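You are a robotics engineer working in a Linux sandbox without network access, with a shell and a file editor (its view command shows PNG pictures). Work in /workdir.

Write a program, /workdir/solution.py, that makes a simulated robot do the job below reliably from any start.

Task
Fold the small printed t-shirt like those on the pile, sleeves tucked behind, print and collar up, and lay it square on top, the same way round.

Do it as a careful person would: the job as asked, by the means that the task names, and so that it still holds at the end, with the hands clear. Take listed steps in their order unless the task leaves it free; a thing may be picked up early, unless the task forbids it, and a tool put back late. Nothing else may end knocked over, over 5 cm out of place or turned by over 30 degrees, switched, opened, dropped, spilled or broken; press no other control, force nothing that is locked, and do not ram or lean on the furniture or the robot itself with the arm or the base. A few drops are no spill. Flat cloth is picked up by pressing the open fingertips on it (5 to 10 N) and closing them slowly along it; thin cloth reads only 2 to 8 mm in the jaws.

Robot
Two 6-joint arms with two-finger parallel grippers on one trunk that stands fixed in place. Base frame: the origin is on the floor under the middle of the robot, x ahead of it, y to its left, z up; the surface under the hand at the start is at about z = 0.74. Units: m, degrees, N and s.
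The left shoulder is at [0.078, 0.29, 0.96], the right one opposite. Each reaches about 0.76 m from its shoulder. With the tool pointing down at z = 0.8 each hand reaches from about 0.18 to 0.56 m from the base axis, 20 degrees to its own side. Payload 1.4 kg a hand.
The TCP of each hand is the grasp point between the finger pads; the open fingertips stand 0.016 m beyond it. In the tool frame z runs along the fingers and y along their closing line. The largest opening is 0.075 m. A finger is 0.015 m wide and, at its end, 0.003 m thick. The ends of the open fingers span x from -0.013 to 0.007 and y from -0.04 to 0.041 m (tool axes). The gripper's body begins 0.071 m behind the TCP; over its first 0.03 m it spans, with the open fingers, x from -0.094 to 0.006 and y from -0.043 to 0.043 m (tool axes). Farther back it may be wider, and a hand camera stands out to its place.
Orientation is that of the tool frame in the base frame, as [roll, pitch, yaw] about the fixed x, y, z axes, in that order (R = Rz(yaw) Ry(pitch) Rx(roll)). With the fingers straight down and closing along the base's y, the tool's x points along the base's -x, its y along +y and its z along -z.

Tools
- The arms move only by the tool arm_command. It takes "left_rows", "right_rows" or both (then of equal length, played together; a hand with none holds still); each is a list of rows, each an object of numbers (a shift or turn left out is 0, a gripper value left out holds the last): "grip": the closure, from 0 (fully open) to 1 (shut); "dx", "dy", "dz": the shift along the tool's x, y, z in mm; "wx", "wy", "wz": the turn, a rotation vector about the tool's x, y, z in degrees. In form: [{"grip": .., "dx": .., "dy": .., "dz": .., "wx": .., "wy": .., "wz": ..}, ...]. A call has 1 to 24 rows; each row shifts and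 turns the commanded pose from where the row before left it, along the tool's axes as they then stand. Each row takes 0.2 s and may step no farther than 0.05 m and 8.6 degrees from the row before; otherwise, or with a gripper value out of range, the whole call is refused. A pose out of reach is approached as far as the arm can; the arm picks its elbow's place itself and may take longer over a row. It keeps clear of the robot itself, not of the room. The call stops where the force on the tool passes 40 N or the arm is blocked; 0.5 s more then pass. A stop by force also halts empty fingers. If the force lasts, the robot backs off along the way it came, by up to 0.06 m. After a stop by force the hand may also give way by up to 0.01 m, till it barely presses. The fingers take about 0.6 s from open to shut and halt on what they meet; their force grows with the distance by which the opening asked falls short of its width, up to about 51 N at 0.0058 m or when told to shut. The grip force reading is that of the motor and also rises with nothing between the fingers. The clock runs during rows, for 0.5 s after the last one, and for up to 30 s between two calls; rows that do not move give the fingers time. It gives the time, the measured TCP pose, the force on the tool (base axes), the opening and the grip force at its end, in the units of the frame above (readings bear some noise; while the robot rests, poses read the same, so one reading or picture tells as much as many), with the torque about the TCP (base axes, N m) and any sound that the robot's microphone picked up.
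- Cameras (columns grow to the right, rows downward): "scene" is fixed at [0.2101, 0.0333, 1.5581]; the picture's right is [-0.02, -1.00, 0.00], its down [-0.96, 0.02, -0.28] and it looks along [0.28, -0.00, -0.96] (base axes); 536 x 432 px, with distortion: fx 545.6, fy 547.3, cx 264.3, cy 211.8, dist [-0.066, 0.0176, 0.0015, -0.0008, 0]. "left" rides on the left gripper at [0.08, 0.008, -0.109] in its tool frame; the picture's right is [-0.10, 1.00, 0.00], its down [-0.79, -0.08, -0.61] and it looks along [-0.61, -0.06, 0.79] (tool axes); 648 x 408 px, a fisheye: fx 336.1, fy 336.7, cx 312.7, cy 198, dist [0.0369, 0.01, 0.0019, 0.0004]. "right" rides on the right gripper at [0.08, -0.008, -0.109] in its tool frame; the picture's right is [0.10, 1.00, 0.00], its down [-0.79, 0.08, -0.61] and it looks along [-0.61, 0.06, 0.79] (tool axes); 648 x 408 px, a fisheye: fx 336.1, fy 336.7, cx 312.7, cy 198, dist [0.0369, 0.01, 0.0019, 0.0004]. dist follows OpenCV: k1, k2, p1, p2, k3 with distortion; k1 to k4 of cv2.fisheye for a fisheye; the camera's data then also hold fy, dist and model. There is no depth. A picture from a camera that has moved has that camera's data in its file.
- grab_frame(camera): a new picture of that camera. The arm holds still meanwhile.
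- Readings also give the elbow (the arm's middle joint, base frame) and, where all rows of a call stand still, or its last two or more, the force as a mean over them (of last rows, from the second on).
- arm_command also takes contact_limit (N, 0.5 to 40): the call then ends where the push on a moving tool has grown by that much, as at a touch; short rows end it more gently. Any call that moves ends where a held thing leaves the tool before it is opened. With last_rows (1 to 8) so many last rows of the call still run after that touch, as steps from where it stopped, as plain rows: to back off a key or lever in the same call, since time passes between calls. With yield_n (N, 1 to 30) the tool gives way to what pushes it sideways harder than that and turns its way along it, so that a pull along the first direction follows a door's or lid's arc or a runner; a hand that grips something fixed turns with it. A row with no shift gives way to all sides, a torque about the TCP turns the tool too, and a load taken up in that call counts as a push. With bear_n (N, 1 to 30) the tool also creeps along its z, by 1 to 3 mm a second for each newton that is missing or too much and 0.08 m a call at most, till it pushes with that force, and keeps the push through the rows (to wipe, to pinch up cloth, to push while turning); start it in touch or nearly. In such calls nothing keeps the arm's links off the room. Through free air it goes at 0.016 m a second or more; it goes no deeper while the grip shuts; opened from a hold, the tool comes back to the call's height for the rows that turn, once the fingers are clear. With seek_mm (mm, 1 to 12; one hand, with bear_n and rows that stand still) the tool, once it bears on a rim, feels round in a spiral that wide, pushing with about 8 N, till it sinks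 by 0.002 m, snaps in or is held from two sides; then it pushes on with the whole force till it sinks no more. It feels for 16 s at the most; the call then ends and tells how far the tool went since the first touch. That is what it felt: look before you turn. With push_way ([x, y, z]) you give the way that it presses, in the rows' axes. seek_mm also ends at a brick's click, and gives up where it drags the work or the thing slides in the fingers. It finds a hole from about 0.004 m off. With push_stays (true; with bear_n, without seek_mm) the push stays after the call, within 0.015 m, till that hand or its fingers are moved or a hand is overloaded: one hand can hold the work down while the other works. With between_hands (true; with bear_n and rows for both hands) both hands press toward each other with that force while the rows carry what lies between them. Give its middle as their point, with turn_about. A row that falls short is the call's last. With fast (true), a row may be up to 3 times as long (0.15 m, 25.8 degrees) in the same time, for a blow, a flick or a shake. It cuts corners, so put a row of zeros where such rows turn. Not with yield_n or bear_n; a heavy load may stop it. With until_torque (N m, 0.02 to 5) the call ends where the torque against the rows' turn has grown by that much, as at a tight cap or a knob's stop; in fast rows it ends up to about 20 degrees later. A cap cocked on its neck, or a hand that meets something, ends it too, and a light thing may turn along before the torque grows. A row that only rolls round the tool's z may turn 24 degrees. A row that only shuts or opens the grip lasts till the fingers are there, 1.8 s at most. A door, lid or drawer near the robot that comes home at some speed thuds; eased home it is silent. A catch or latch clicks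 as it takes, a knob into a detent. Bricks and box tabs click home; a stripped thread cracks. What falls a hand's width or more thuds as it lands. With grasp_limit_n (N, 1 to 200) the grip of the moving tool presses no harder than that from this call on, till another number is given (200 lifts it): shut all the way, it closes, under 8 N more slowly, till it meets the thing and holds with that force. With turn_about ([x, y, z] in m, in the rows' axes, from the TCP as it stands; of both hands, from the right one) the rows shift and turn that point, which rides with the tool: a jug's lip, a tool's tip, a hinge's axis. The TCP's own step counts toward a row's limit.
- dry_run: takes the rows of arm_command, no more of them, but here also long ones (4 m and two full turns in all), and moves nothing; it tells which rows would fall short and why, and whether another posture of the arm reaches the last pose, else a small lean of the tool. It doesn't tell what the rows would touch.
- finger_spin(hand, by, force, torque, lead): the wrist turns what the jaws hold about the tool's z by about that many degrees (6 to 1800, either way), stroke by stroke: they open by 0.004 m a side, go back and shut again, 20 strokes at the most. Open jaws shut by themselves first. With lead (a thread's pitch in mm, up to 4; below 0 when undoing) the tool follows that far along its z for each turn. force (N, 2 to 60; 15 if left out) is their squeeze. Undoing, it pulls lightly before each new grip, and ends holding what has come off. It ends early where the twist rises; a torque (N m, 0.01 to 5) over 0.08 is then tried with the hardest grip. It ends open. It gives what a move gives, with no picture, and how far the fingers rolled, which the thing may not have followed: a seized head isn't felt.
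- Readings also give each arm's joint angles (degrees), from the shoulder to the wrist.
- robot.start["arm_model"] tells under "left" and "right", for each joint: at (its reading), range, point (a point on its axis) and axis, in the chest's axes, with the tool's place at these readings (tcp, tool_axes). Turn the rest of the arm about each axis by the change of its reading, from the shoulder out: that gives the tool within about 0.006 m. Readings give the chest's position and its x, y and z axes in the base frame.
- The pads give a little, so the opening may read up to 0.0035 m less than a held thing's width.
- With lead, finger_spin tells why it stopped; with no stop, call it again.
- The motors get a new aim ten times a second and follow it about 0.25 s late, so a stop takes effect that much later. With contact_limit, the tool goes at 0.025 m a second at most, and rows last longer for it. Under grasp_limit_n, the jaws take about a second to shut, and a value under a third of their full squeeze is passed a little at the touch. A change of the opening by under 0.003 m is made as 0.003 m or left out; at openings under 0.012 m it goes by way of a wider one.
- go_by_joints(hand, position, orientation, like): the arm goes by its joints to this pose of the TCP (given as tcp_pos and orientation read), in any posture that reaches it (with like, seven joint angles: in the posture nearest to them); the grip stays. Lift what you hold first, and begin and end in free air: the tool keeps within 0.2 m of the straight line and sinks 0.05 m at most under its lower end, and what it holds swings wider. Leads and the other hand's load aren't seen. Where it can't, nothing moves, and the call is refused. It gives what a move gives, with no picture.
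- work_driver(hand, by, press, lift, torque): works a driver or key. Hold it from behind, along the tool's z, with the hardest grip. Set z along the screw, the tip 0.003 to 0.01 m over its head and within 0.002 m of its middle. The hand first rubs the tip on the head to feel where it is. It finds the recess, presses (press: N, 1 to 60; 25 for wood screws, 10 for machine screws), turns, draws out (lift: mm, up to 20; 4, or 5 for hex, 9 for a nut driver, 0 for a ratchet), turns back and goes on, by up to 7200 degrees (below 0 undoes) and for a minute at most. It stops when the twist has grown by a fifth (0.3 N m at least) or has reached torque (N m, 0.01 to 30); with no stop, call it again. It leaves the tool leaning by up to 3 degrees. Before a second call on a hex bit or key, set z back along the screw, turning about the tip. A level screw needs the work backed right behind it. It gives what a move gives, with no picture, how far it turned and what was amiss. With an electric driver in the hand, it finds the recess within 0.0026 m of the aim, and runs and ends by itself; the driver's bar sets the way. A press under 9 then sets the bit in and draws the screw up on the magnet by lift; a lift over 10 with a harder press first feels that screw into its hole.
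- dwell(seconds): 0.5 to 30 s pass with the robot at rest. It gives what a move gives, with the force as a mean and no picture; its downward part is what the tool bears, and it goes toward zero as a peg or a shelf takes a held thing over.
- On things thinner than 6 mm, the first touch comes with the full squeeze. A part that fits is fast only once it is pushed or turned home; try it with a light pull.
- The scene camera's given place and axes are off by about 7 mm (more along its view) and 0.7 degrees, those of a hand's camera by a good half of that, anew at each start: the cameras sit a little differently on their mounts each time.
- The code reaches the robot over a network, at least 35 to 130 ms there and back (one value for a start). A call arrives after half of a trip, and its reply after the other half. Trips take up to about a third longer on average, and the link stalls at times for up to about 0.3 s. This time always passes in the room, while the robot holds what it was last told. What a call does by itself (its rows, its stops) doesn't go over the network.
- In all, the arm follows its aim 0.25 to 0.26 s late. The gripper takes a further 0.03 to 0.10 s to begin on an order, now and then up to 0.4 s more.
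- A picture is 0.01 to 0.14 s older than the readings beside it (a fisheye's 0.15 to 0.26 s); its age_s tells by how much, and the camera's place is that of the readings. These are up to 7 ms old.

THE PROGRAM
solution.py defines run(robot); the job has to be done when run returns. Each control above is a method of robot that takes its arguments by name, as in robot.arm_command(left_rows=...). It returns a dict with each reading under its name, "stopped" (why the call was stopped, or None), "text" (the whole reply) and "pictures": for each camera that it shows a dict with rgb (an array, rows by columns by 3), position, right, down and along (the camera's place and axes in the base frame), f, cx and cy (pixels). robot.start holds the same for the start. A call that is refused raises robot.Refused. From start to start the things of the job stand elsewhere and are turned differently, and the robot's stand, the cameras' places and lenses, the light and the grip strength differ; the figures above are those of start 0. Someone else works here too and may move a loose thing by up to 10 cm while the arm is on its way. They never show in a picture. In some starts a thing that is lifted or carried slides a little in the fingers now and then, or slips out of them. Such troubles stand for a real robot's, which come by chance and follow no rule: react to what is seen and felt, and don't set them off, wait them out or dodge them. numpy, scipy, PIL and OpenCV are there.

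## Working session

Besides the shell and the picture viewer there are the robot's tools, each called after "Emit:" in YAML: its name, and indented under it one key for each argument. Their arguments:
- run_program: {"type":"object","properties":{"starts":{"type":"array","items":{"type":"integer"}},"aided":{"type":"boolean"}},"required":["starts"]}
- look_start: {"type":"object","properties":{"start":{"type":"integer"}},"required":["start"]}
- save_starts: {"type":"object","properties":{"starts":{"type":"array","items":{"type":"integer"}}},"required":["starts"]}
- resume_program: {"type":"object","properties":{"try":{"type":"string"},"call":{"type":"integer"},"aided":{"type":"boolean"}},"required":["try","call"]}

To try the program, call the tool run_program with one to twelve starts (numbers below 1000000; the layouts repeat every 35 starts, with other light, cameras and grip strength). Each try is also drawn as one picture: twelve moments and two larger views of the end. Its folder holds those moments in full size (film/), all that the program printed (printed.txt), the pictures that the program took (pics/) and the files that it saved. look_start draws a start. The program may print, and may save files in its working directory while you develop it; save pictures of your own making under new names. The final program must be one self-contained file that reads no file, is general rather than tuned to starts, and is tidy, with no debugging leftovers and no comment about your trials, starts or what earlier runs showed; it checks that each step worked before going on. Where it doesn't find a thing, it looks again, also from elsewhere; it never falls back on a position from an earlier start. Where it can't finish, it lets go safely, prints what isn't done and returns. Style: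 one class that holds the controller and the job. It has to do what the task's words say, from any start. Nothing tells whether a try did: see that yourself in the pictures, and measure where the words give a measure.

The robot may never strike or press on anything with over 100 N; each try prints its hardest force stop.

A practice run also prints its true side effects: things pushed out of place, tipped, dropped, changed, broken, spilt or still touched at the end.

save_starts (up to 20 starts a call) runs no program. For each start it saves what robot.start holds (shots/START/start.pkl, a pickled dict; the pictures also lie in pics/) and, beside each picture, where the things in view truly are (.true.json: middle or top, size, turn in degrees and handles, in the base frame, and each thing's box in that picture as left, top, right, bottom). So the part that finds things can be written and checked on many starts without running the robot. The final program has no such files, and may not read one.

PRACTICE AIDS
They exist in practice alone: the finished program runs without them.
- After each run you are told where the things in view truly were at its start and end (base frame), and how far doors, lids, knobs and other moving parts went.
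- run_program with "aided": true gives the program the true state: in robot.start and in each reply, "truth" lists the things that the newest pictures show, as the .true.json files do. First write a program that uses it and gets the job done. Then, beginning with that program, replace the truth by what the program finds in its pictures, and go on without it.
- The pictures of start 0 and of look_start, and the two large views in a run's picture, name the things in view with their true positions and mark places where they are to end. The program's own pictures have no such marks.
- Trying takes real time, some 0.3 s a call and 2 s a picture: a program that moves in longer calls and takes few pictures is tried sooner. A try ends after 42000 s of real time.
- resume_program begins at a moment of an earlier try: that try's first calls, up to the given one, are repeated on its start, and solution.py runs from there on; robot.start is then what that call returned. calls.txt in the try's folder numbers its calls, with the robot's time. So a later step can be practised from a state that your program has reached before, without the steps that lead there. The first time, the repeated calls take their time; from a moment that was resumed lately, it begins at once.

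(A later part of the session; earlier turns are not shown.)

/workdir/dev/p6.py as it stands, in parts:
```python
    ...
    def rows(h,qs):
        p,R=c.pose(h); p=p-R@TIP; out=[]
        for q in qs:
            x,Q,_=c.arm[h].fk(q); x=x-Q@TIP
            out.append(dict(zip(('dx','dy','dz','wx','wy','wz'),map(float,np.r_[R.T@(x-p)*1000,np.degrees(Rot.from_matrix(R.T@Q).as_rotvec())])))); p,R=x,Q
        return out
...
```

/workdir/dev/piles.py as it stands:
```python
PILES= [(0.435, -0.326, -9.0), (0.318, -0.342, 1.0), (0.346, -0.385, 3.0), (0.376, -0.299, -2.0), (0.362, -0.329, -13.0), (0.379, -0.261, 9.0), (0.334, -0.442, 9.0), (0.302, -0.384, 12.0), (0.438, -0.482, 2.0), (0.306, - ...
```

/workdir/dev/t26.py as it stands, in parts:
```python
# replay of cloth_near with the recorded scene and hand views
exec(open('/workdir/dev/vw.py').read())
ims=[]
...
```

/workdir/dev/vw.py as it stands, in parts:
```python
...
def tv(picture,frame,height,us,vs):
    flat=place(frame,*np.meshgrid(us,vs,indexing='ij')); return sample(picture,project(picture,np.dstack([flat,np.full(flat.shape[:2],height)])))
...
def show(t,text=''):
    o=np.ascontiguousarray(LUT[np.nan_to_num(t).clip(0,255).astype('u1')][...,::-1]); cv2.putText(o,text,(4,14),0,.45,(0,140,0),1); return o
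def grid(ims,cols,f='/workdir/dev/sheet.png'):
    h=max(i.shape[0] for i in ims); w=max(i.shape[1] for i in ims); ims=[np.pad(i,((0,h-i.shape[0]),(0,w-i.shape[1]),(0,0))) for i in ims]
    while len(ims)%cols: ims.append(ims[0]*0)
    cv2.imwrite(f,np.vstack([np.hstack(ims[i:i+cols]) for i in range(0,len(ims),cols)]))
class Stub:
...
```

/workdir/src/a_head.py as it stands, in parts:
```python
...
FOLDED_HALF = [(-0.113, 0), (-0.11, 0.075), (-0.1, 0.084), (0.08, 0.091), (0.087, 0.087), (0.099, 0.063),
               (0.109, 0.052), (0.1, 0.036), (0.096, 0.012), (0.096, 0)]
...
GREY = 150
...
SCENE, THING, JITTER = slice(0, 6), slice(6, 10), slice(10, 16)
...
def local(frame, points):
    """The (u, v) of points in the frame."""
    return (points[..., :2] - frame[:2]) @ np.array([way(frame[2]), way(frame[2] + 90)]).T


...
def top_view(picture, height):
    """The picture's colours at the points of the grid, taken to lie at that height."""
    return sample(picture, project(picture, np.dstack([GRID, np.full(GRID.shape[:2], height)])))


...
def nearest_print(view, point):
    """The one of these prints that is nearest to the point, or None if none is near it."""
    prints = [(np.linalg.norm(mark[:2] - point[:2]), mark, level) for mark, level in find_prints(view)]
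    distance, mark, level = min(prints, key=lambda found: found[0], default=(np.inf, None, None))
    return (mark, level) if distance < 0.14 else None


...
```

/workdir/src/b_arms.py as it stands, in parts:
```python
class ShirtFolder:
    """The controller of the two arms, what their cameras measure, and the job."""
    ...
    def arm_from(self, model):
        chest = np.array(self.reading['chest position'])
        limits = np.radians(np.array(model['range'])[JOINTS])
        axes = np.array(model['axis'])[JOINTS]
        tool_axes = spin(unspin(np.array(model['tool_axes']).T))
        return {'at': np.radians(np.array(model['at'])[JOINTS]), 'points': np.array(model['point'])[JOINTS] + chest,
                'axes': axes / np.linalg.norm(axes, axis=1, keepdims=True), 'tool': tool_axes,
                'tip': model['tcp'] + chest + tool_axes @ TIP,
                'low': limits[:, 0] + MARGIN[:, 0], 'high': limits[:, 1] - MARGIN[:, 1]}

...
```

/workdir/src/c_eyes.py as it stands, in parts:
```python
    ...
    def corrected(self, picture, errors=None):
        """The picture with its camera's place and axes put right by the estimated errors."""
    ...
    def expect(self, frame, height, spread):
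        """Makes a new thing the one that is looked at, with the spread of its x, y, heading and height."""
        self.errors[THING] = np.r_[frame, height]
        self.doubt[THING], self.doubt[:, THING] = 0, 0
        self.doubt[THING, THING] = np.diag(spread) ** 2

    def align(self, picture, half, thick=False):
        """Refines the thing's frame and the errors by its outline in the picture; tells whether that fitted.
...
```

View /workdir/runs/030_start500/film.png

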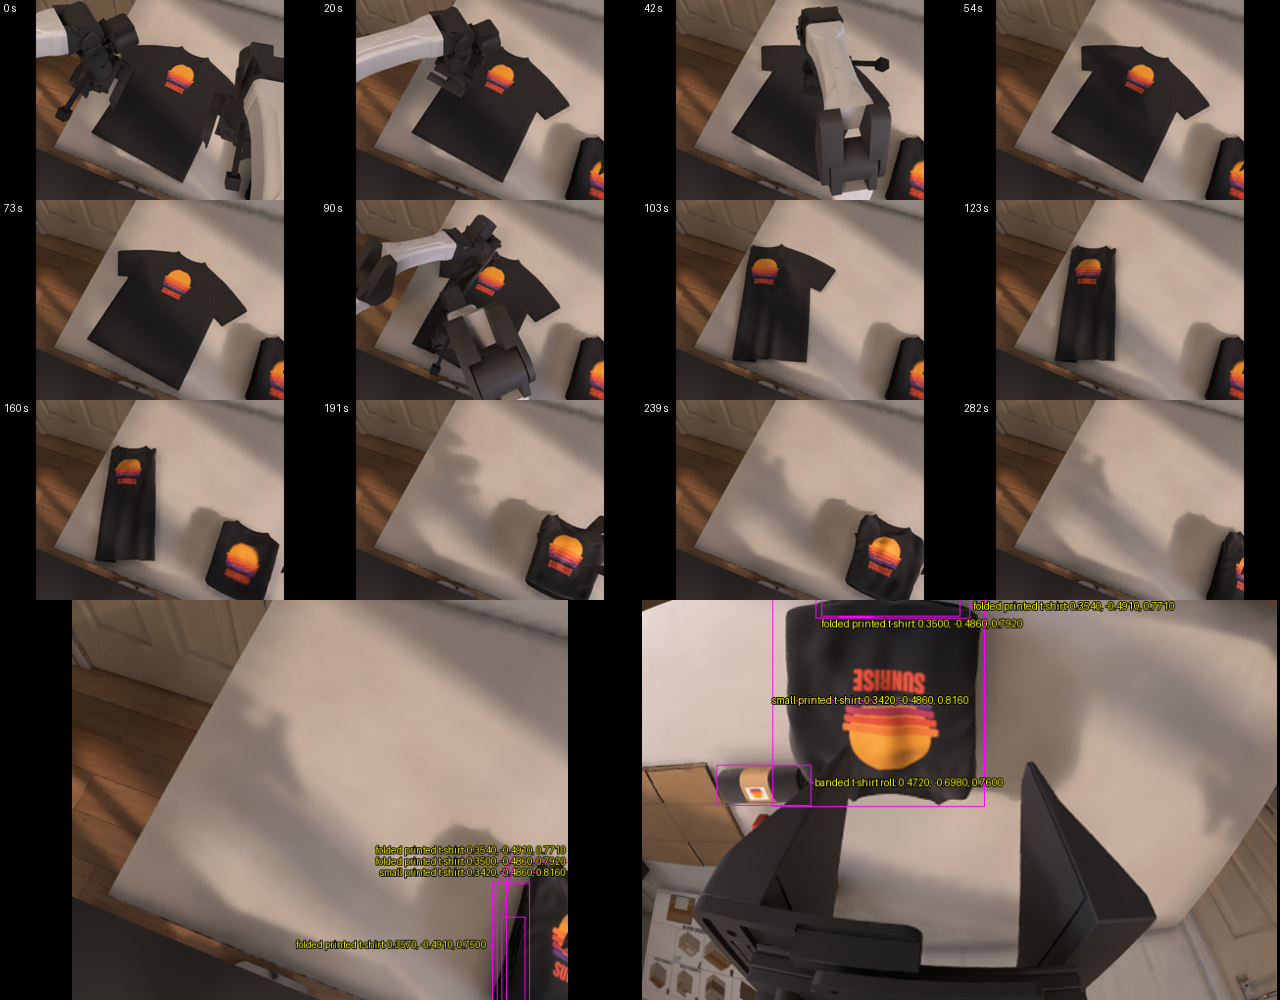

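```bash
cd /workdir; cat > dev/ends.txt <<'E'
30 500 0.35 -0.481 -94  0.35 -0.486 -96  0.342 -0.486 0.816  0.457 -0.487 0.804
30 501 0.34 -0.43 -92  0.342 -0.429 -93  0.327 -0.426 0.816  0.439 -0.422 0.807
30 502 0.345 -0.372 -77  0.345 -0.372 -77  0.33 -0.375 0.814  0.442 -0.343 0.804
30 503 0.378 -0.337 -80  0.378 -0.337 -80  0.368 -0.334 0.815  0.483 -0.311 0.804
30 504 0.423 -0.48 -86  0.417 -0.483 -86  0.41 -0.485 0.815  0.522 -0.456 0.804
30 505 0.308 -0.38 -95  0.308 -0.38 -95  0.303 -0.386 0.816  0.42 -0.382 0.804
30 506 0.351 -0.365 -99  0.355 -0.364 -102  0.344 -0.363 0.815  0.451 -0.391 0.806
30 507 0.415 -0.333 -85  0.415 -0.333 -85  0.403 -0.327 0.816  0.511 -0.308 0.804
30 508 0.288 -0.271 -87  0.288 -0.271 -87  0.285 -0.266 0.815  0.398 -0.277 0.804
30 509 0.371 -0.412 -107  0.379 -0.416 -107  0.377 -0.421 0.814  0.487 -0.444 0.803
30 510 0.437 -0.429 -94  0.436 -0.429 -94  0.427 -0.419 0.816  0.537 -0.421 0.805
30 511 0.297 -0.36 -88  0.297 -0.36 -88  0.282 -0.357 0.816  0.396 -0.353 0.804
E
cat > dev/fin.py <<'E'
# fin.py run: measures the packets of a final-build run from its last three hand pictures
exec(open('/workdir/dev/vw.py').read())
def load(f):
    p=json.load(open(f)); p.update({k:np.array(p[k],float) for k in('position','right','down','along')})
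    p['rgb']=cv2.imread(f[:-4]+'png')[...,::-1].copy(); p['smooth']=cv2.GaussianBlur(p['rgb'].astype('f4'),(0,0),0.9); p['name']='scene'; return p
ims=[]
for row in np.loadtxt('/workdir/dev/ends.txt'):
    if str(int(row[0])) not in sys.argv[1].split(','): continue
    n=int(row[1]); d=f'/workdir/runs/{int(row[0]):03d}_start{n}'; F0,F=row[2:5]+[0,0,90],row[5:8]+[0,0,90]
    fs=sorted(f for f in glob.glob(d+'/pics/*_right.json') if '/000_' not in f); P=[load(f) for f in fs]
    us,vs=np.arange(0.165,-0.165,-0.001),np.arange(0.155,-0.155,-0.001); T=[]; ok=[]
    for p in P[-3:]:
        ref=min(P[7:13],key=lambda q:np.linalg.norm(q['position']-p['position'])+0.2*np.linalg.norm(q['right']-p['right'])+0.3*(P.index(q)>9)*0.1)
        s=ShirtFolder(Stub(n)); s.doubt[SCENE,SCENE]=np.diag([0.008]*3+[0.06]*3)**2
        m=nearest_print(top_view(ref,0.802),F0)
        a,b=np.r_[m[0][:2],0.802]-ref['position'],np.r_[F0[:2],0.802]-ref['position']
        s.errors[3:6]=np.cross(a/np.linalg.norm(a),b/np.linalg.norm(b))
        s.expect(F0,0.7915,[0.001,0.001,0.4,0.001]); ok.append(s.align(ref,FOLDED_HALF,thick=True))
        T.append((s.corrected(p)))
    V=[tv(p,F,0.815,us,vs) for p in T]
    Q=[v*GREY/np.nanpercentile(v[np.isfinite(v[...,0])],90,axis=0) for v in V]
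    light=np.fmax.reduce(Q).max(-1); core=np.zeros(light.shape,bool); core[100:230,100:210]=1
    lev=np.percentile(light[core&np.isfinite(light)],15); m=ndimage.binary_fill_holes(ndimage.binary_opening(light<0.65*lev+0.3*GREY,iterations=2)|core)
    lab,_=ndimage.label(m); m=lab==lab[165,155]; i,j=np.nonzero(m); u,v=1000*us[i],1000*vs[j]
    wid=[np.ptp(v[np.abs(u-k)<3]) for k in(-85,-40,0,40,70)]
    print(n,ok,'u %d..%d v %d..%d'%(u.min(),u.max(),v.min(),v.max()),'size %d x %d'%(np.ptp(u),np.ptp(v)),'widths',np.round(wid),'true middle',(1000*local(F,row[8:11])).round(),'neck',(1000*local(F,row[11:14])).round(),'pile moved %d'%(1000*np.linalg.norm(F[:2]-F0[:2])))
    t=V[2].copy()
    for o in V[1],V[0]: t=np.where(np.isnan(t),o,t)
    o=show(t,str(n)); cv2.rectangle(o,(155-94,165-114),(155+94,165+114),(0,200,0),1); o[m&~ndimage.binary_erosion(m)]=(255,120,0)
    x,y=(1000*local(F,row[11:14])).astype(int); cv2.circle(o,(int(155-y),int(165-x)),3,(0,0,255),-1); ims.append(o)
grid(ims,4)
E
python3 dev/fin.py 30
```

```text
Traceback (most recent call last):
  File "/workdir/dev/fin.py", line 13, in <module>
    ref=min(P[7:13],key=lambda q:np.linalg.norm(q['position']-p['position'])+0.2*np.linalg.norm(q['right']-p['right'])+0.3*(P.index(q)>9)*0.1)
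  File "/workdir/dev/fin.py", line 13, in <lambda>
    ref=min(P[7:13],key=lambda q:np.linalg.norm(q['position']-p['position'])+0.2*np.linalg.norm(q['right']-p['right'])+0.3*(P.index(q)>9)*0.1)
                                                                                                                            ~~~~~~~^^^
ValueError: The truth value of an array with more than one element is ambiguous. Use a.any() or a.all()
```

View /workdir/dev/sheet.png

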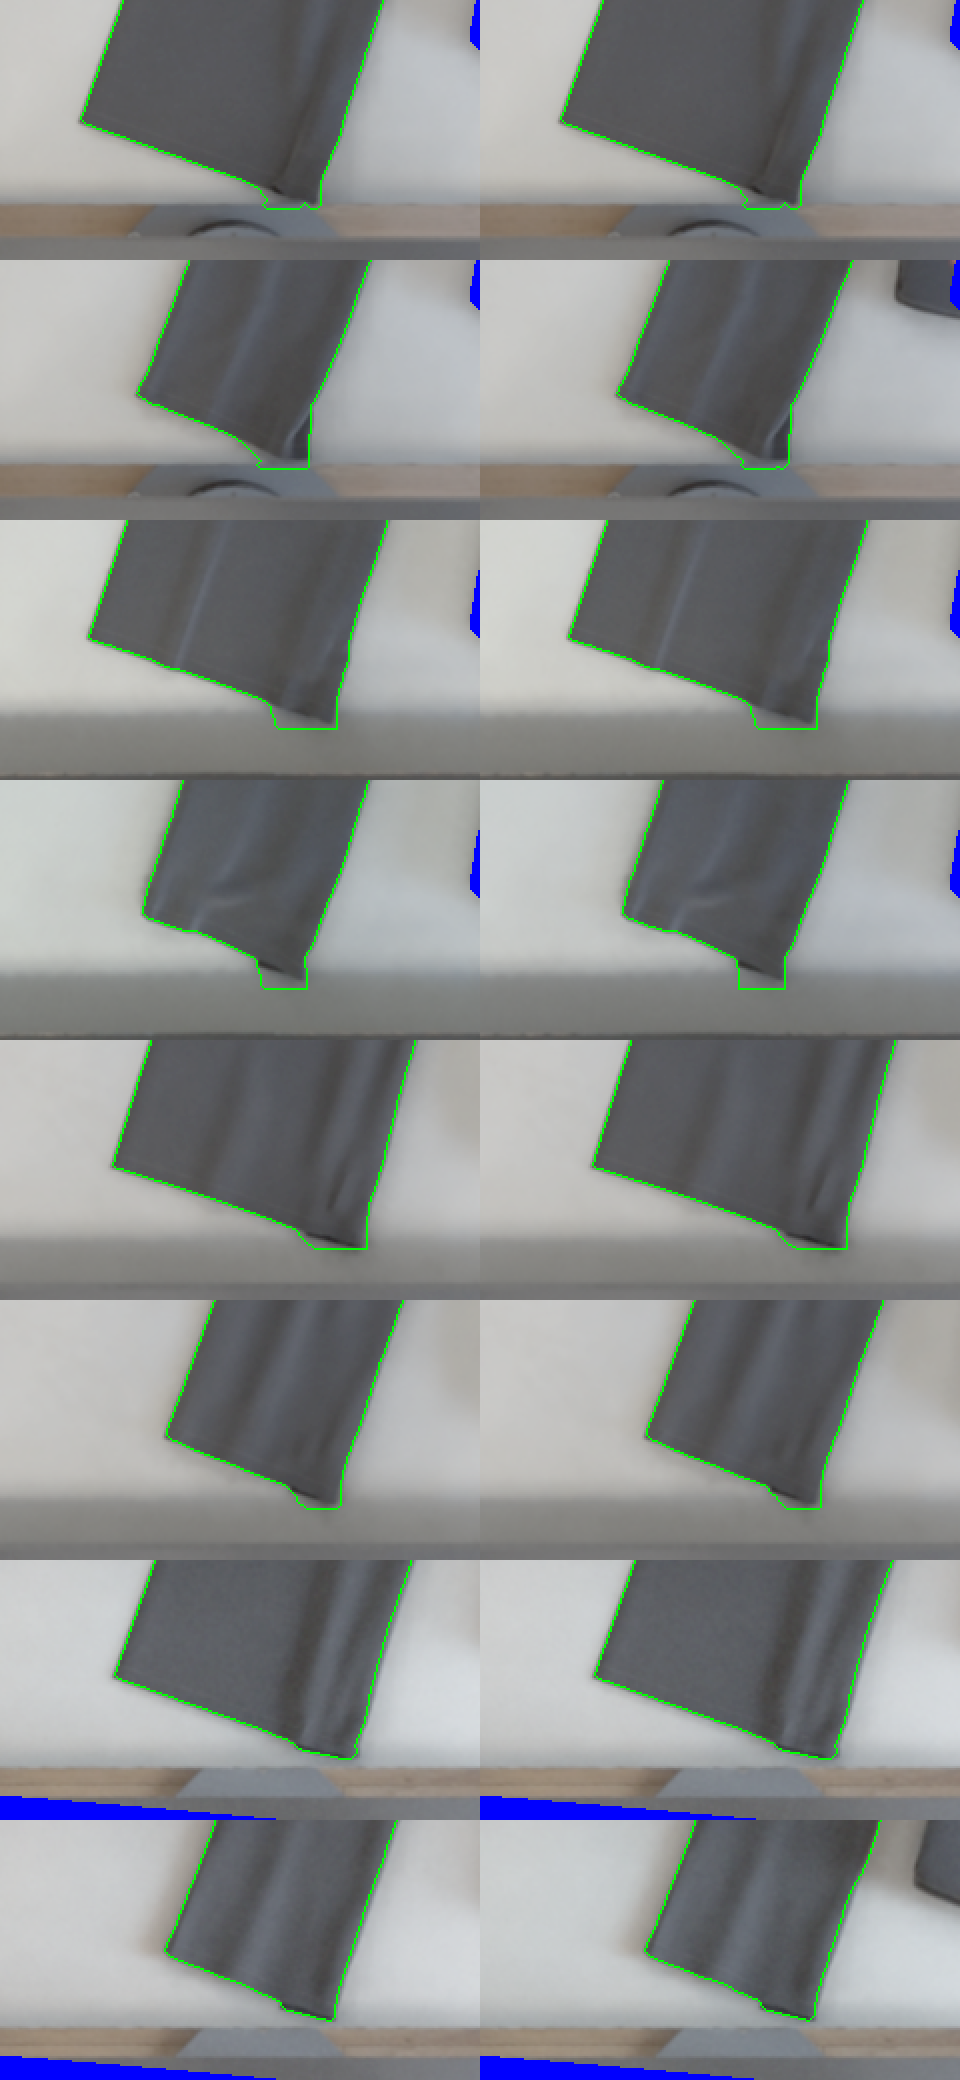

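```bash
cd /workdir; sed -i "s/+0.3\*(P.index(q)>9)\*0.1)/)/; s/min(P\[7:13\]/min(P[7:10]/" dev/fin.py; python3 dev/fin.py 30
```

```text
500 [False, True, True] u -118..138 v -154..98 size 257 x 253 widths [180. 183. 197. 205. 201.] true middle [-8. -1.] neck [107.  10.] pile moved 5
501 [True, True, True] u -118..109 v -91..98 size 228 x 190 widths [175. 179. 185. 185. 176.] true middle [-15.   2.] neck [97. 12.] pile moved 2
502 [True, True, True] u -119..108 v -92..104 size 228 x 197 widths [172. 179. 190. 193. 180.] true middle [-15.   0.] neck [101.   6.] pile moved 0
503 [True, True, True] u -118..113 v -91..98 size 232 x 190 widths [162. 170. 180. 186. 187.] true middle [-9.  5.] neck [108.   7.] pile moved 0Traceback (most recent call last):
  File "/workdir/dev/fin.py", line 16, in <module>
    a,b=np.r_[m[0][:2],0.802]-ref['position'],np.r_[F0[:2],0.802]-ref['position']
              ~^^^
TypeError: 'NoneType' object is not subscriptable
```

```bash
cd /workdir; sed -i "s/min(P\[7:10\]/min([q for q in P[7:13] if nearest_print(top_view(q,0.802),F0)]/" dev/fin.py; python3 dev/fin.py 30
```

```text
500 [True, True, True] u -118..137 v -154..98 size 256 x 253 widths [178. 184. 195. 200. 195.] true middle [-8. -1.] neck [107.  10.] pile moved 5
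501 [True, True, True] u -118..109 v -91..98 size 228 x 190 widths [174. 180. 184. 185. 175.] true middle [-15.   2.] neck [97. 12.] pile moved 2
502 [True, True, True] u -119..108 v -92..104 size 228 x 197 widths [172. 179. 190. 193. 180.] true middle [-15.   0.] neck [101.   6.] pile moved 0
503 [True, True, True] u -118..113 v -90..99 size 232 x 190 widths [160. 168. 178. 186. 187.] true middle [-9.  5.] neck [108.   7.] pile moved 0
504 [True, True, True] u -114..112 v -108..99 size 227 x 208 widths [179. 187. 196. 203. 206.] true middle [-7. -2.] neck [107.  20.] pile moved 6
505 [True, True, True] u -112..112 v -105..95 size 225 x 201 widths [174. 180. 183. 192. 200.] true middle [-4. -6.] neck [112.   8.] pile moved 0
506 [True, True, True] u -116..105 v -94..98 size 222 x 193 widths [178. 181. 186. 189. 188.] true middle [-11.  -1.] neck [100.  -6.] pile moved 4
507 [True, True, True] u -114..105 v -154..113 size 220 x 268 widths [170. 189. 190. 264. 182.] true middle [-11.   7.] neck [98. 17.] pile moved 0
508 [True, True, True] u -164..113 v -154..134 size 278 x 289 widths [214. 178. 179. 183. 185.] true middle [-3.  5.] neck [110. -12.] pile moved 0
509 [True, True, True] u -113..137 v -154..88 size 251 x 243 widths [171. 177. 189. 193. 191.] true middle [-0. -5.] neck [111.   5.] pile moved 8
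510 [True, True, True] u -114..107 v -98..99 size 222 x 198 widths [176. 170. 182. 192. 196.] true middle [-10.   9.] neck [100.  15.] pile moved 1
511 [True, True, True] u -164..105 v -91..149 size 270 x 240 widths [236. 177. 183. 187. 188.] true middle [-15.   4.] neck [99.  4.] pile moved 0
```

View /workdir/dev/sheet.png

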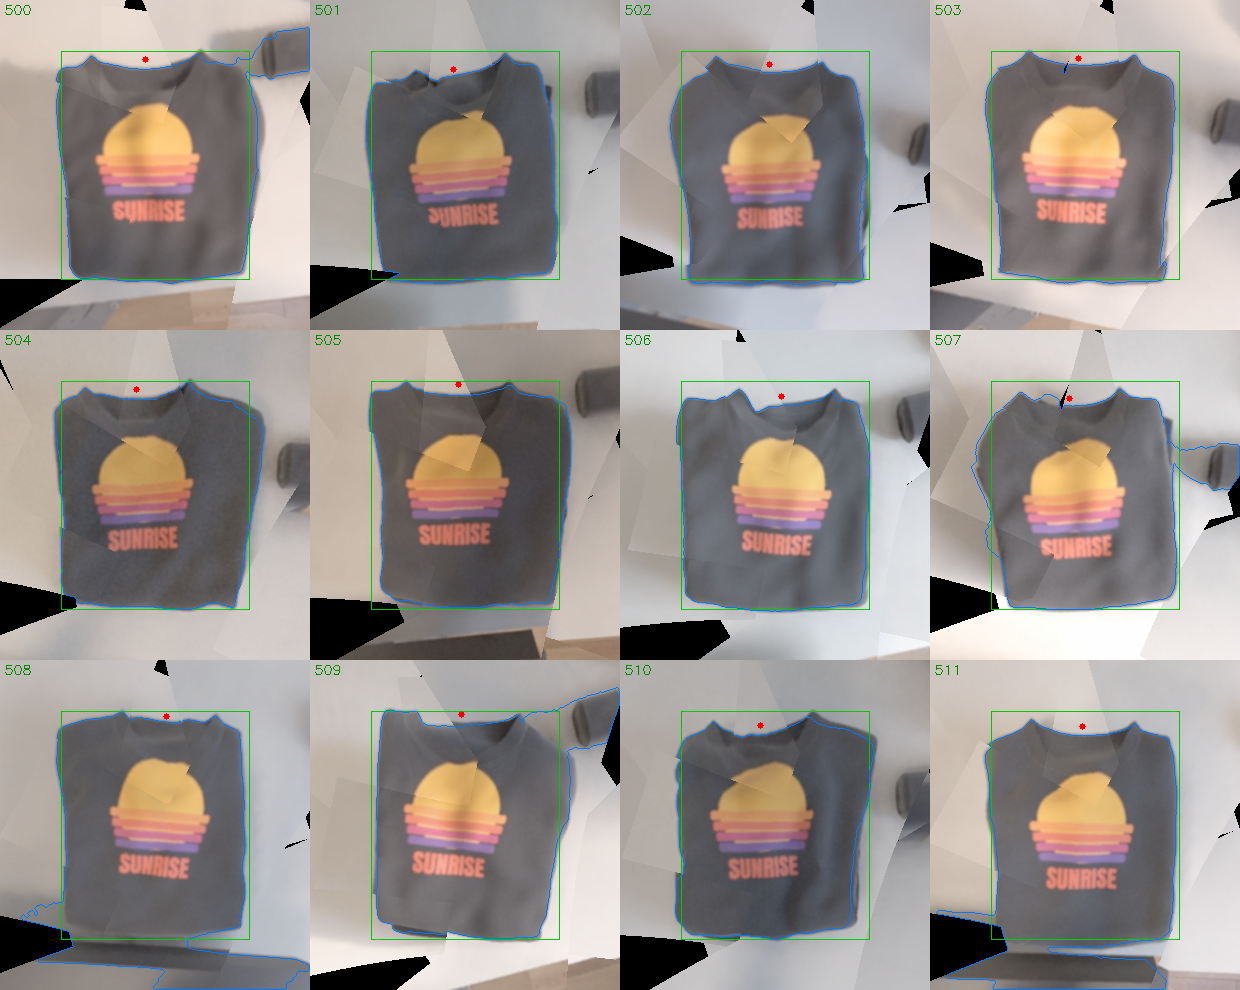

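```bash
cd /workdir; python3 - <<'E'
import glob,cv2,numpy as np
LUT=(255*(np.arange(256)/255)**0.55).astype('u1'); rows=[]
for n in (507,504):
    fs=sorted(glob.glob(f'runs/030_start{n}/pics/*_right.png'))[-3:]
    rows.append(np.hstack([LUT[cv2.imread(f)][:330,110:530] for f in fs]))
cv2.imwrite('/tmp/a.png',np.vstack(rows))
E
```

```text
(no output)
```

View /tmp/a.png

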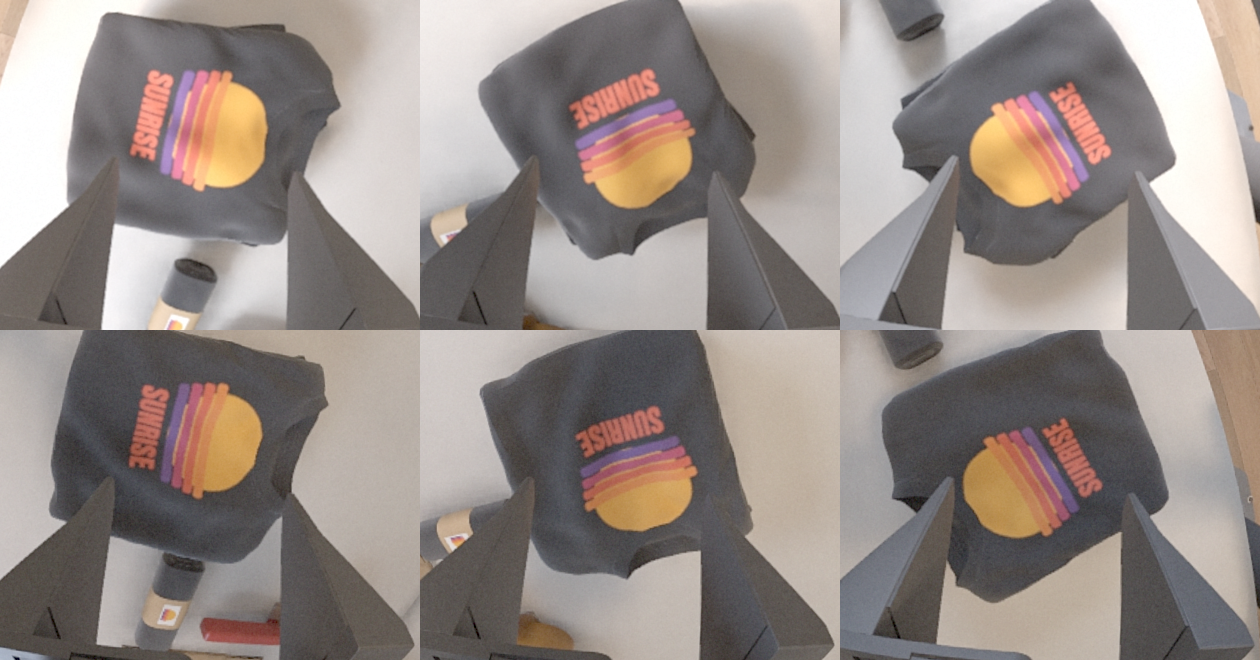

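Emit:
run_program:
  starts: [512,513,514,515,516,517,518,519,520,521,522,523]
  aided: false

```text
start 512: the program ran to its end; ended at 327 s after 171 calls; force stops 0; side effects: none; picture: runs/031_start512/film.png
truly, at the start (base frame, m): small printed t-shirt middle [0.535, 0.067, 0.742], its own corners (two of the hem, then the upper outer ends) [[0.305, 0.235, 0.742], [0.302, -0.098, 0.742], [0.648, -0.186, 0.743], [0.652, 0.318, 0.743]], the middle of its top edge [0.738, 0.066, 0.742], 100% lying open; folded printed t-shirt middle [0.472, -0.33, 0.792], turned -94.0 degrees; folded printed t-shirt middle [0.475, -0.339, 0.771], turned -93.0 degrees; folded printed t-shirt middle [0.48, -0.336, 0.75], turned -96.0 degrees
truly, at the end (base frame, m): small printed t-shirt middle [0.462, -0.328, 0.818], its own corners (two of the hem, then the upper outer ends) [[0.574, -0.282, 0.811], [0.549, -0.421, 0.811], [0.513, -0.336, 0.831], [0.538, -0.293, 0.812]], the middle of its top edge [0.553, -0.332, 0.806], 26% lying open; folded printed t-shirt middle [0.473, -0.329, 0.792], turned -96.0 degrees; folded printed t-shirt middle [0.476, -0.335, 0.771], turned -96.0 degrees; folded printed t-shirt middle [0.48, -0.334, 0.75], turned -96.0 degrees; banded t-shirt roll middle [0.472, -0.548, 0.76], turned -89.0 degrees
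truly, parts that move: brown carton left bottom flap turns from 90 (shut) to 0 (open) degrees: 0 at the start, 0 to 0 on the way, 0 at the end; brown carton left wall turns from 90 (shut) to 0 (open) degrees: 2 at the start, 2 to 2 on the way, 2 at the end; brown carton front bottom flap turns from 90 (shut) to 0 (open) degrees: 0 at the start, 0 to 0 on the way, 0 at the end; brown carton left top flap turns from 90 (shut) to 0 (open) degrees: 0 at the start, 0 to 0 on the way, 0 at the end; brown carton front top flap turns from 90 (shut) to 0 (open) degrees: 0 at the start, 0 to 0 on the way, 0 at the end
The shirt lies folded on the pile.

start 513: the program ran to its end; ended at 300 s after 148 calls; force stops 0; side effects: none; picture: runs/031_start513/film.png
truly, at the start (base frame, m): small printed t-shirt middle [0.451, -0.035, 0.742], its own corners (two of the hem, then the upper outer ends) [[0.23, 0.145, 0.742], [0.21, -0.187, 0.742], [0.55, -0.294, 0.743], [0.581, 0.209, 0.743]], the middle of its top edge [0.654, -0.048, 0.742], 100% lying open; folded printed t-shirt middle [0.327, -0.398, 0.792], turned -98.0 degrees; folded printed t-shirt middle [0.33, -0.41, 0.771], turned -97.0 degrees; folded printed t-shirt middle [0.336, -0.407, 0.75], turned -99.0 degrees
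truly, at the end (base frame, m): small printed t-shirt middle [0.321, -0.398, 0.814], its own corners (two of the hem, then the upper outer ends) [[0.399, -0.394, 0.806], [0.38, -0.435, 0.813], [0.399, -0.395, 0.809], [0.37, -0.416, 0.815]], the middle of its top edge [0.441, -0.401, 0.804], 30% lying open; folded printed t-shirt middle [0.332, -0.394, 0.792], turned -100.0 degrees; folded printed t-shirt middle [0.334, -0.406, 0.771], turned -98.0 degrees; folded printed t-shirt middle [0.338, -0.409, 0.75], turned -99.0 degrees; banded t-shirt roll middle [0.422, -0.648, 0.76], turned -89.0 degrees
truly, parts that move: brown carton left bottom flap turns from 90 (shut) to 0 (open) degrees: 0 at the start, 0 to 0 on the way, 0 at the end; brown carton front bottom flap turns from 90 (shut) to 0 (open) degrees: 0 at the start, 0 to 0 on the way, 0 at the end; brown carton left wall turns from 90 (shut) to 0 (open) degrees: 2 at the start, 2 to 2 on the way, 2 at the end; brown carton left top flap turns from 90 (shut) to 0 (open) degrees: 0 at the start, 0 to 0 on the way, 0 at the end
The shirt lies folded on the pile.

start 514: the program ran to its end; ended at 214 s after 113 calls; force stops 0; side effects: none; picture: runs/031_start514/film.png
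truly, at the start (base frame, m): small printed t-shirt middle [0.476, 0.038, 0.742], its own corners (two of the hem, then the upper outer ends) [[0.267, 0.232, 0.742], [0.226, -0.098, 0.742], [0.558, -0.226, 0.743], [0.621, 0.274, 0.742]], the middle of its top edge [0.677, 0.013, 0.742], 100% lying open; folded printed t-shirt middle [0.301, -0.376, 0.792], turned -95.0 degrees; folded printed t-shirt middle [0.304, -0.387, 0.771], turned -94.0 degrees; folded printed t-shirt middle [0.31, -0.383, 0.75], turned -97.0 degrees
truly, at the end (base frame, m): small printed t-shirt middle [0.287, -0.375, 0.816], its own corners (two of the hem, then the upper outer ends) [[0.379, -0.367, 0.805], [0.382, -0.415, 0.809], [0.286, -0.377, 0.828], [0.338, -0.382, 0.82]], the middle of its top edge [0.401, -0.389, 0.811], 27% lying open; folded printed t-shirt middle [0.301, -0.376, 0.792], turned -95.0 degrees; folded printed t-shirt middle [0.304, -0.387, 0.771], turned -94.0 degrees; folded printed t-shirt middle [0.31, -0.383, 0.75], turned -97.0 degrees; banded t-shirt roll middle [0.422, -0.598, 0.76], turned -89.0 degrees
truly, parts that move: brown carton left bottom flap turns from 90 (shut) to 0 (open) degrees: 0 at the start, 0 to 0 on the way, 0 at the end; brown carton front bottom flap turns from 90 (shut) to 0 (open) degrees: 0 at the start, 0 to 0 on the way, 0 at the end; brown carton left wall turns from 90 (shut) to 0 (open) degrees: 2 at the start, 2 to 2 on the way, 2 at the end
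The shirt lies folded on the pile.

start 515: the program ran to its end; ended at 323 s after 165 calls; force stops 0; side effects: none; picture: runs/031_start515/film.png
truly, at the start (base frame, m): small printed t-shirt middle [0.533, -0.033, 0.742], its own corners (two of the hem, then the upper outer ends) [[0.304, 0.136, 0.742], [0.3, -0.197, 0.742], [0.644, -0.287, 0.743], [0.651, 0.218, 0.743]], the middle of its top edge [0.736, -0.036, 0.742], 100% lying open; folded printed t-shirt middle [0.362, -0.406, 0.792], turned -92.0 degrees; folded printed t-shirt middle [0.366, -0.414, 0.771], turned -91.0 degrees; folded printed t-shirt middle [0.371, -0.41, 0.75], turned -94.0 degrees
truly, at the end (base frame, m): small printed t-shirt middle [0.352, -0.403, 0.816], its own corners (two of the hem, then the upper outer ends) [[0.443, -0.381, 0.807], [0.429, -0.48, 0.81], [0.394, -0.391, 0.813], [0.376, -0.409, 0.824]], the middle of its top edge [0.466, -0.398, 0.807], 27% lying open; folded printed t-shirt middle [0.366, -0.405, 0.792], turned -94.0 degrees; folded printed t-shirt middle [0.37, -0.413, 0.771], turned -92.0 degrees; folded printed t-shirt middle [0.373, -0.413, 0.75], turned -94.0 degrees; banded t-shirt roll middle [0.472, -0.648, 0.76], turned -89.0 degrees
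truly, parts that move: brown carton left bottom flap turns from 90 (shut) to 0 (open) degrees: 0 at the start, 0 to 0 on the way, 0 at the end; brown carton front bottom flap turns from 90 (shut) to 0 (open) degrees: 0 at the start, 0 to 0 on the way, 0 at the end; brown carton left wall turns from 90 (shut) to 0 (open) degrees: 2 at the start, 2 to 2 on the way, 2 at the end; brown carton left top flap turns from 90 (shut) to 0 (open) degrees: 0 at the start, 0 to 0 on the way, 0 at the end
The shirt lies folded on the pile.

start 516: the program ran to its end; ended at 210 s after 113 calls; force stops 0; side effects: none; picture: runs/031_start516/film.png
truly, at the start (base frame, m): small printed t-shirt middle [0.477, 0.034, 0.742], its own corners (two of the hem, then the upper outer ends) [[0.252, 0.209, 0.742], [0.239, -0.123, 0.742], [0.582, -0.223, 0.743], [0.602, 0.281, 0.743]], the middle of its top edge [0.68, 0.026, 0.742], 100% lying open; folded printed t-shirt middle [0.294, -0.379, 0.792], turned -92.0 degrees; folded printed t-shirt middle [0.297, -0.387, 0.771], turned -91.0 degrees; folded printed t-shirt middle [0.303, -0.383, 0.75], turned -94.0 degrees
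truly, at the end (base frame, m): small printed t-shirt middle [0.28, -0.377, 0.815], its own corners (two of the hem, then the upper outer ends) [[0.367, -0.36, 0.809], [0.371, -0.441, 0.812], [0.322, -0.409, 0.816], [0.35, -0.372, 0.808]], the middle of its top edge [0.389, -0.376, 0.804], 27% lying open; folded printed t-shirt middle [0.294, -0.379, 0.792], turned -92.0 degrees; folded printed t-shirt middle [0.297, -0.387, 0.771], turned -91.0 degrees; folded printed t-shirt middle [0.303, -0.383, 0.75], turned -94.0 degrees; banded t-shirt roll middle [0.422, -0.598, 0.76], turned -89.0 degrees
truly, parts that move: brown carton left bottom flap turns from 90 (shut) to 0 (open) degrees: 0 at the start, 0 to 0 on the way, 0 at the end; brown carton front bottom flap turns from 90 (shut) to 0 (open) degrees: 0 at the start, 0 to 0 on the way, 0 at the end; brown carton left wall turns from 90 (shut) to 0 (open) degrees: 2 at the start, 2 to 2 on the way, 2 at the end
The shirt lies folded on the pile.

start 517: the program ran to its end; ended at 237 s after 120 calls; force stops 0; side effects: none; picture: runs/031_start517/film.png
truly, at the start (base frame, m): small printed t-shirt middle [0.441, 0.072, 0.742], its own corners (two of the hem, then the upper outer ends) [[0.217, 0.249, 0.742], [0.202, -0.084, 0.742], [0.544, -0.186, 0.743], [0.567, 0.319, 0.743]], the middle of its top edge [0.644, 0.063, 0.742], 100% lying open; folded printed t-shirt middle [0.366, -0.329, 0.792], turned -88.0 degrees; folded printed t-shirt middle [0.372, -0.334, 0.771], turned -87.0 degrees; folded printed t-shirt middle [0.377, -0.329, 0.75], turned -89.0 degrees
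truly, at the end (base frame, m): small printed t-shirt middle [0.358, -0.332, 0.816], its own corners (two of the hem, then the upper outer ends) [[0.427, -0.295, 0.806], [0.445, -0.366, 0.82], [0.403, -0.332, 0.821], [0.44, -0.341, 0.803]], the middle of its top edge [0.472, -0.331, 0.804], 28% lying open; folded printed t-shirt middle [0.366, -0.329, 0.792], turned -88.0 degrees; folded printed t-shirt middle [0.372, -0.334, 0.771], turned -87.0 degrees; folded printed t-shirt middle [0.377, -0.329, 0.75], turned -89.0 degrees; banded t-shirt roll middle [0.422, -0.548, 0.76], turned -89.0 degrees; brown carton left bottom flap middle [0.43, -0.73, 0.748], turned to 0.0 degrees (shut 90.0, open 0.0)
truly, parts that move: brown carton left bottom flap turns from 90 (shut) to 0 (open) degrees: 0 at the start, 0 to 0 on the way, 0 at the end; brown carton left wall turns from 90 (shut) to 0 (open) degrees: 2 at the start, 2 to 2 on the way, 2 at the end; brown carton front bottom flap turns from 90 (shut) to 0 (open) degrees: 0 at the start, 0 to 0 on the way, 0 at the end; brown carton left top flap turns from 90 (shut) to 0 (open) degrees: 0 at the start, 0 to 0 on the way, 0 at the end
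Trouble in 'check shirt': the shirt reaches out over the pile's edge
The shirt lies folded on the pile.

start 518: the program ran to its end; ended at 224 s after 117 calls; force stops 0; side effects: none; picture: runs/031_start518/film.png
truly, at the start (base frame, m): small printed t-shirt middle [0.449, 0.111, 0.742], its own corners (two of the hem, then the upper outer ends) [[0.227, 0.289, 0.742], [0.209, -0.043, 0.742], [0.55, -0.147, 0.743], [0.577, 0.356, 0.743]], the middle of its top edge [0.652, 0.1, 0.742], 100% lying open; folded printed t-shirt middle [0.292, -0.339, 0.792], turned -85.0 degrees; folded printed t-shirt middle [0.298, -0.341, 0.771], turned -84.0 degrees; folded printed t-shirt middle [0.303, -0.337, 0.75], turned -87.0 degrees
truly, at the end (base frame, m): small printed t-shirt middle [0.285, -0.343, 0.815], its own corners (two of the hem, then the upper outer ends) [[0.372, -0.301, 0.811], [0.389, -0.427, 0.807], [0.328, -0.374, 0.813], [0.348, -0.334, 0.809]], the middle of its top edge [0.388, -0.332, 0.804], 27% lying open; folded printed t-shirt middle [0.292, -0.339, 0.792], turned -85.0 degrees; folded printed t-shirt middle [0.298, -0.341, 0.771], turned -84.0 degrees; folded printed t-shirt middle [0.303, -0.337, 0.75], turned -87.0 degrees; banded t-shirt roll middle [0.422, -0.548, 0.76], turned -89.0 degrees; brown carton left bottom flap middle [0.43, -0.73, 0.748], turned to 0.0 degrees (shut 90.0, open 0.0)
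truly, parts that move: brown carton left bottom flap turns from 90 (shut) to 0 (open) degrees: 0 at the start, 0 to 0 on the way, 0 at the end; brown carton front bottom flap turns from 90 (shut) to 0 (open) degrees: 0 at the start, 0 to 0 on the way, 0 at the end; brown carton left wall turns from 90 (shut) to 0 (open) degrees: 2 at the start, 2 to 2 on the way, 2 at the end
The shirt lies folded on the pile.

start 519: the program ran to its end; ended at 212 s after 111 calls; force stops 0; side effects: none; picture: runs/031_start519/film.png
truly, at the start (base frame, m): small printed t-shirt middle [0.486, 0.029, 0.742], its own corners (two of the hem, then the upper outer ends) [[0.265, 0.209, 0.742], [0.245, -0.124, 0.742], [0.586, -0.23, 0.743], [0.616, 0.274, 0.743]], the middle of its top edge [0.689, 0.017, 0.742], 100% lying open; folded printed t-shirt middle [0.307, -0.353, 0.792], turned -103.0 degrees; folded printed t-shirt middle [0.308, -0.367, 0.771], turned -102.0 degrees; folded printed t-shirt middle [0.315, -0.36, 0.75], turned -104.0 degrees
truly, at the end (base frame, m): small printed t-shirt middle [0.291, -0.349, 0.815], its own corners (two of the hem, then the upper outer ends) [[0.388, -0.348, 0.815], [0.364, -0.417, 0.812], [0.323, -0.363, 0.815], [0.348, -0.395, 0.812]], the middle of its top edge [0.399, -0.374, 0.804], 27% lying open; folded printed t-shirt middle [0.307, -0.353, 0.792], turned -103.0 degrees; folded printed t-shirt middle [0.308, -0.367, 0.771], turned -102.0 degrees; folded printed t-shirt middle [0.315, -0.36, 0.75], turned -104.0 degrees; banded t-shirt roll middle [0.422, -0.598, 0.76], turned -89.0 degrees
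truly, parts that move: brown carton left bottom flap turns from 90 (shut) to 0 (open) degrees: 0 at the start, 0 to 0 on the way, 0 at the end; brown carton left wall turns from 90 (shut) to 0 (open) degrees: 2 at the start, 2 to 2 on the way, 2 at the end; brown carton front bottom flap turns from 90 (shut) to 0 (open) degrees: 0 at the start, 0 to 0 on the way, 0 at the end
The shirt lies folded on the pile.

start 520: the program ran to its end; ended at 220 s after 116 calls; force stops 0; side effects: none; picture: runs/031_start520/film.png
truly, at the start (base frame, m): small printed t-shirt middle [0.438, 0.022, 0.742], its own corners (two of the hem, then the upper outer ends) [[0.231, 0.218, 0.742], [0.186, -0.112, 0.742], [0.518, -0.243, 0.743], [0.586, 0.257, 0.743]], the middle of its top edge [0.639, -0.005, 0.742], 100% lying open; folded printed t-shirt middle [0.374, -0.389, 0.792], turned -79.0 degrees; folded printed t-shirt middle [0.38, -0.39, 0.771], turned -78.0 degrees; folded printed t-shirt middle [0.384, -0.382, 0.75], turned -81.0 degrees
truly, at the end (base frame, m): small printed t-shirt middle [0.352, -0.384, 0.815], its own corners (two of the hem, then the upper outer ends) [[0.438, -0.326, 0.811], [0.455, -0.403, 0.808], [0.385, -0.368, 0.813], [0.424, -0.36, 0.815]], the middle of its top edge [0.454, -0.367, 0.805], 27% lying open; folded printed t-shirt middle [0.374, -0.389, 0.792], turned -79.0 degrees; folded printed t-shirt middle [0.38, -0.39, 0.771], turned -78.0 degrees; folded printed t-shirt middle [0.384, -0.382, 0.75], turned -81.0 degrees; banded t-shirt roll middle [0.422, -0.598, 0.76], turned -89.0 degrees
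truly, parts that move: brown carton left bottom flap turns from 90 (shut) to 0 (open) degrees: 0 at the start, 0 to 0 on the way, 0 at the end; brown carton left wall turns from 90 (shut) to 0 (open) degrees: 2 at the start, 2 to 2 on the way, 2 at the end; brown carton front bottom flap turns from 90 (shut) to 0 (open) degrees: 0 at the start, 0 to 0 on the way, 0 at the end; brown carton left top flap turns from 90 (shut) to 0 (open) degrees: 0 at the start, 0 to 0 on the way, 0 at the end
The shirt lies folded on the pile.

start 521: the program ran to its end; ended at 223 s after 118 calls; force stops 0; side effects: none; picture: runs/031_start521/film.png
truly, at the start (base frame, m): small printed t-shirt middle [0.488, 0.083, 0.742], its own corners (two of the hem, then the upper outer ends) [[0.245, 0.231, 0.742], [0.27, -0.101, 0.742], [0.621, -0.16, 0.743], [0.583, 0.343, 0.743]], the middle of its top edge [0.69, 0.098, 0.742], 100% lying open; folded printed t-shirt middle [0.398, -0.325, 0.792], turned -91.0 degrees; folded printed t-shirt middle [0.402, -0.332, 0.771], turned -90.0 degrees; folded printed t-shirt middle [0.407, -0.328, 0.75], turned -93.0 degrees
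truly, at the end (base frame, m): small printed t-shirt middle [0.387, -0.326, 0.816], its own corners (two of the hem, then the upper outer ends) [[0.478, -0.299, 0.811], [0.482, -0.352, 0.808], [0.422, -0.356, 0.822], [0.463, -0.335, 0.811]], the middle of its top edge [0.499, -0.336, 0.804], 27% lying open; folded printed t-shirt middle [0.398, -0.325, 0.792], turned -91.0 degrees; folded printed t-shirt middle [0.402, -0.332, 0.771], turned -90.0 degrees; folded printed t-shirt middle [0.407, -0.328, 0.75], turned -93.0 degrees; banded t-shirt roll middle [0.472, -0.548, 0.76], turned -89.0 degrees
truly, parts that move: brown carton left bottom flap turns from 90 (shut) to 0 (open) degrees: 0 at the start, 0 to 0 on the way, 0 at the end; brown carton left wall turns from 90 (shut) to 0 (open) degrees: 2 at the start, 2 to 2 on the way, 2 at the end; brown carton front bottom flap turns from 90 (shut) to 0 (open) degrees: 0 at the start, 0 to 0 on the way, 0 at the end; brown carton left top flap turns from 90 (shut) to 0 (open) degrees: 0 at the start, 0 to 0 on the way, 0 at the end
The shirt lies folded on the pile.

start 522: the program ran to its end; ended at 223 s after 122 calls; force stops 0; side effects: none; picture: runs/031_start522/film.png
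truly, at the start (base frame, m): small printed t-shirt middle [0.476, 0.024, 0.742], its own corners (two of the hem, then the upper outer ends) [[0.251, 0.199, 0.742], [0.239, -0.134, 0.742], [0.582, -0.233, 0.743], [0.6, 0.272, 0.743]], the middle of its top edge [0.679, 0.016, 0.742], 100% lying open; folded printed t-shirt middle [0.306, -0.345, 0.792], turned -87.0 degrees; folded printed t-shirt middle [0.312, -0.348, 0.771], turned -85.0 degrees; folded printed t-shirt middle [0.318, -0.344, 0.75], turned -88.0 degrees
truly, at the end (base frame, m): small printed t-shirt middle [0.291, -0.35, 0.815], its own corners (two of the hem, then the upper outer ends) [[0.374, -0.296, 0.805], [0.377, -0.405, 0.814], [0.335, -0.394, 0.811], [0.362, -0.345, 0.814]], the middle of its top edge [0.403, -0.338, 0.804], 28% lying open; folded printed t-shirt middle [0.306, -0.345, 0.792], turned -87.0 degrees; folded printed t-shirt middle [0.312, -0.348, 0.771], turned -85.0 degrees; folded printed t-shirt middle [0.318, -0.344, 0.75], turned -88.0 degrees; banded t-shirt roll middle [0.422, -0.598, 0.76], turned -89.0 degrees
truly, parts that move: brown carton left bottom flap turns from 90 (shut) to 0 (open) degrees: 0 at the start, 0 to 0 on the way, 0 at the end
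Trouble in 'pat flat': the right hand fell short
The shirt lies folded on the pile.

start 523: the program ran to its end; ended at 302 s after 153 calls; force stops 0; side effects: none; picture: runs/031_start523/film.png
truly, at the start (base frame, m): small printed t-shirt middle [0.428, -0.054, 0.742], its own corners (two of the hem, then the upper outer ends) [[0.191, 0.105, 0.742], [0.202, -0.228, 0.742], [0.551, -0.302, 0.742], [0.534, 0.202, 0.743]], the middle of its top edge [0.631, -0.047, 0.742], 100% lying open; folded printed t-shirt middle [0.319, -0.464, 0.792], turned -94.0 degrees; folded printed t-shirt middle [0.322, -0.474, 0.771], turned -93.0 degrees; folded printed t-shirt middle [0.328, -0.47, 0.75], turned -96.0 degrees
truly, at the end (base frame, m): small printed t-shirt middle [0.307, -0.462, 0.816], its own corners (two of the hem, then the upper outer ends) [[0.39, -0.417, 0.805], [0.373, -0.509, 0.808], [0.363, -0.445, 0.81], [0.333, -0.458, 0.828]], the middle of its top edge [0.421, -0.469, 0.804], 28% lying open; folded printed t-shirt middle [0.323, -0.467, 0.792], turned -96.0 degrees; folded printed t-shirt middle [0.326, -0.473, 0.771], turned -96.0 degrees; folded printed t-shirt middle [0.33, -0.472, 0.75], turned -96.0 degrees; banded t-shirt roll middle [0.422, -0.698, 0.76], turned -89.0 degrees
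truly, parts that move: brown carton left bottom flap turns from 90 (shut) to 0 (open) degrees: 0 at the start, 0 to 0 on the way, 0 at the end; brown carton front bottom flap turns from 90 (shut) to 0 (open) degrees: 0 at the start, 0 to 0 on the way, 0 at the end; brown carton left wall turns from 90 (shut) to 0 (open) degrees: 2 at the start, 2 to 2 on the way, 2 at the end; brown carton left top flap turns from 90 (shut) to 0 (open) degrees: 0 at the start, 0 to 0 on the way, 0 at the end
The shirt lies folded on the pile.
```

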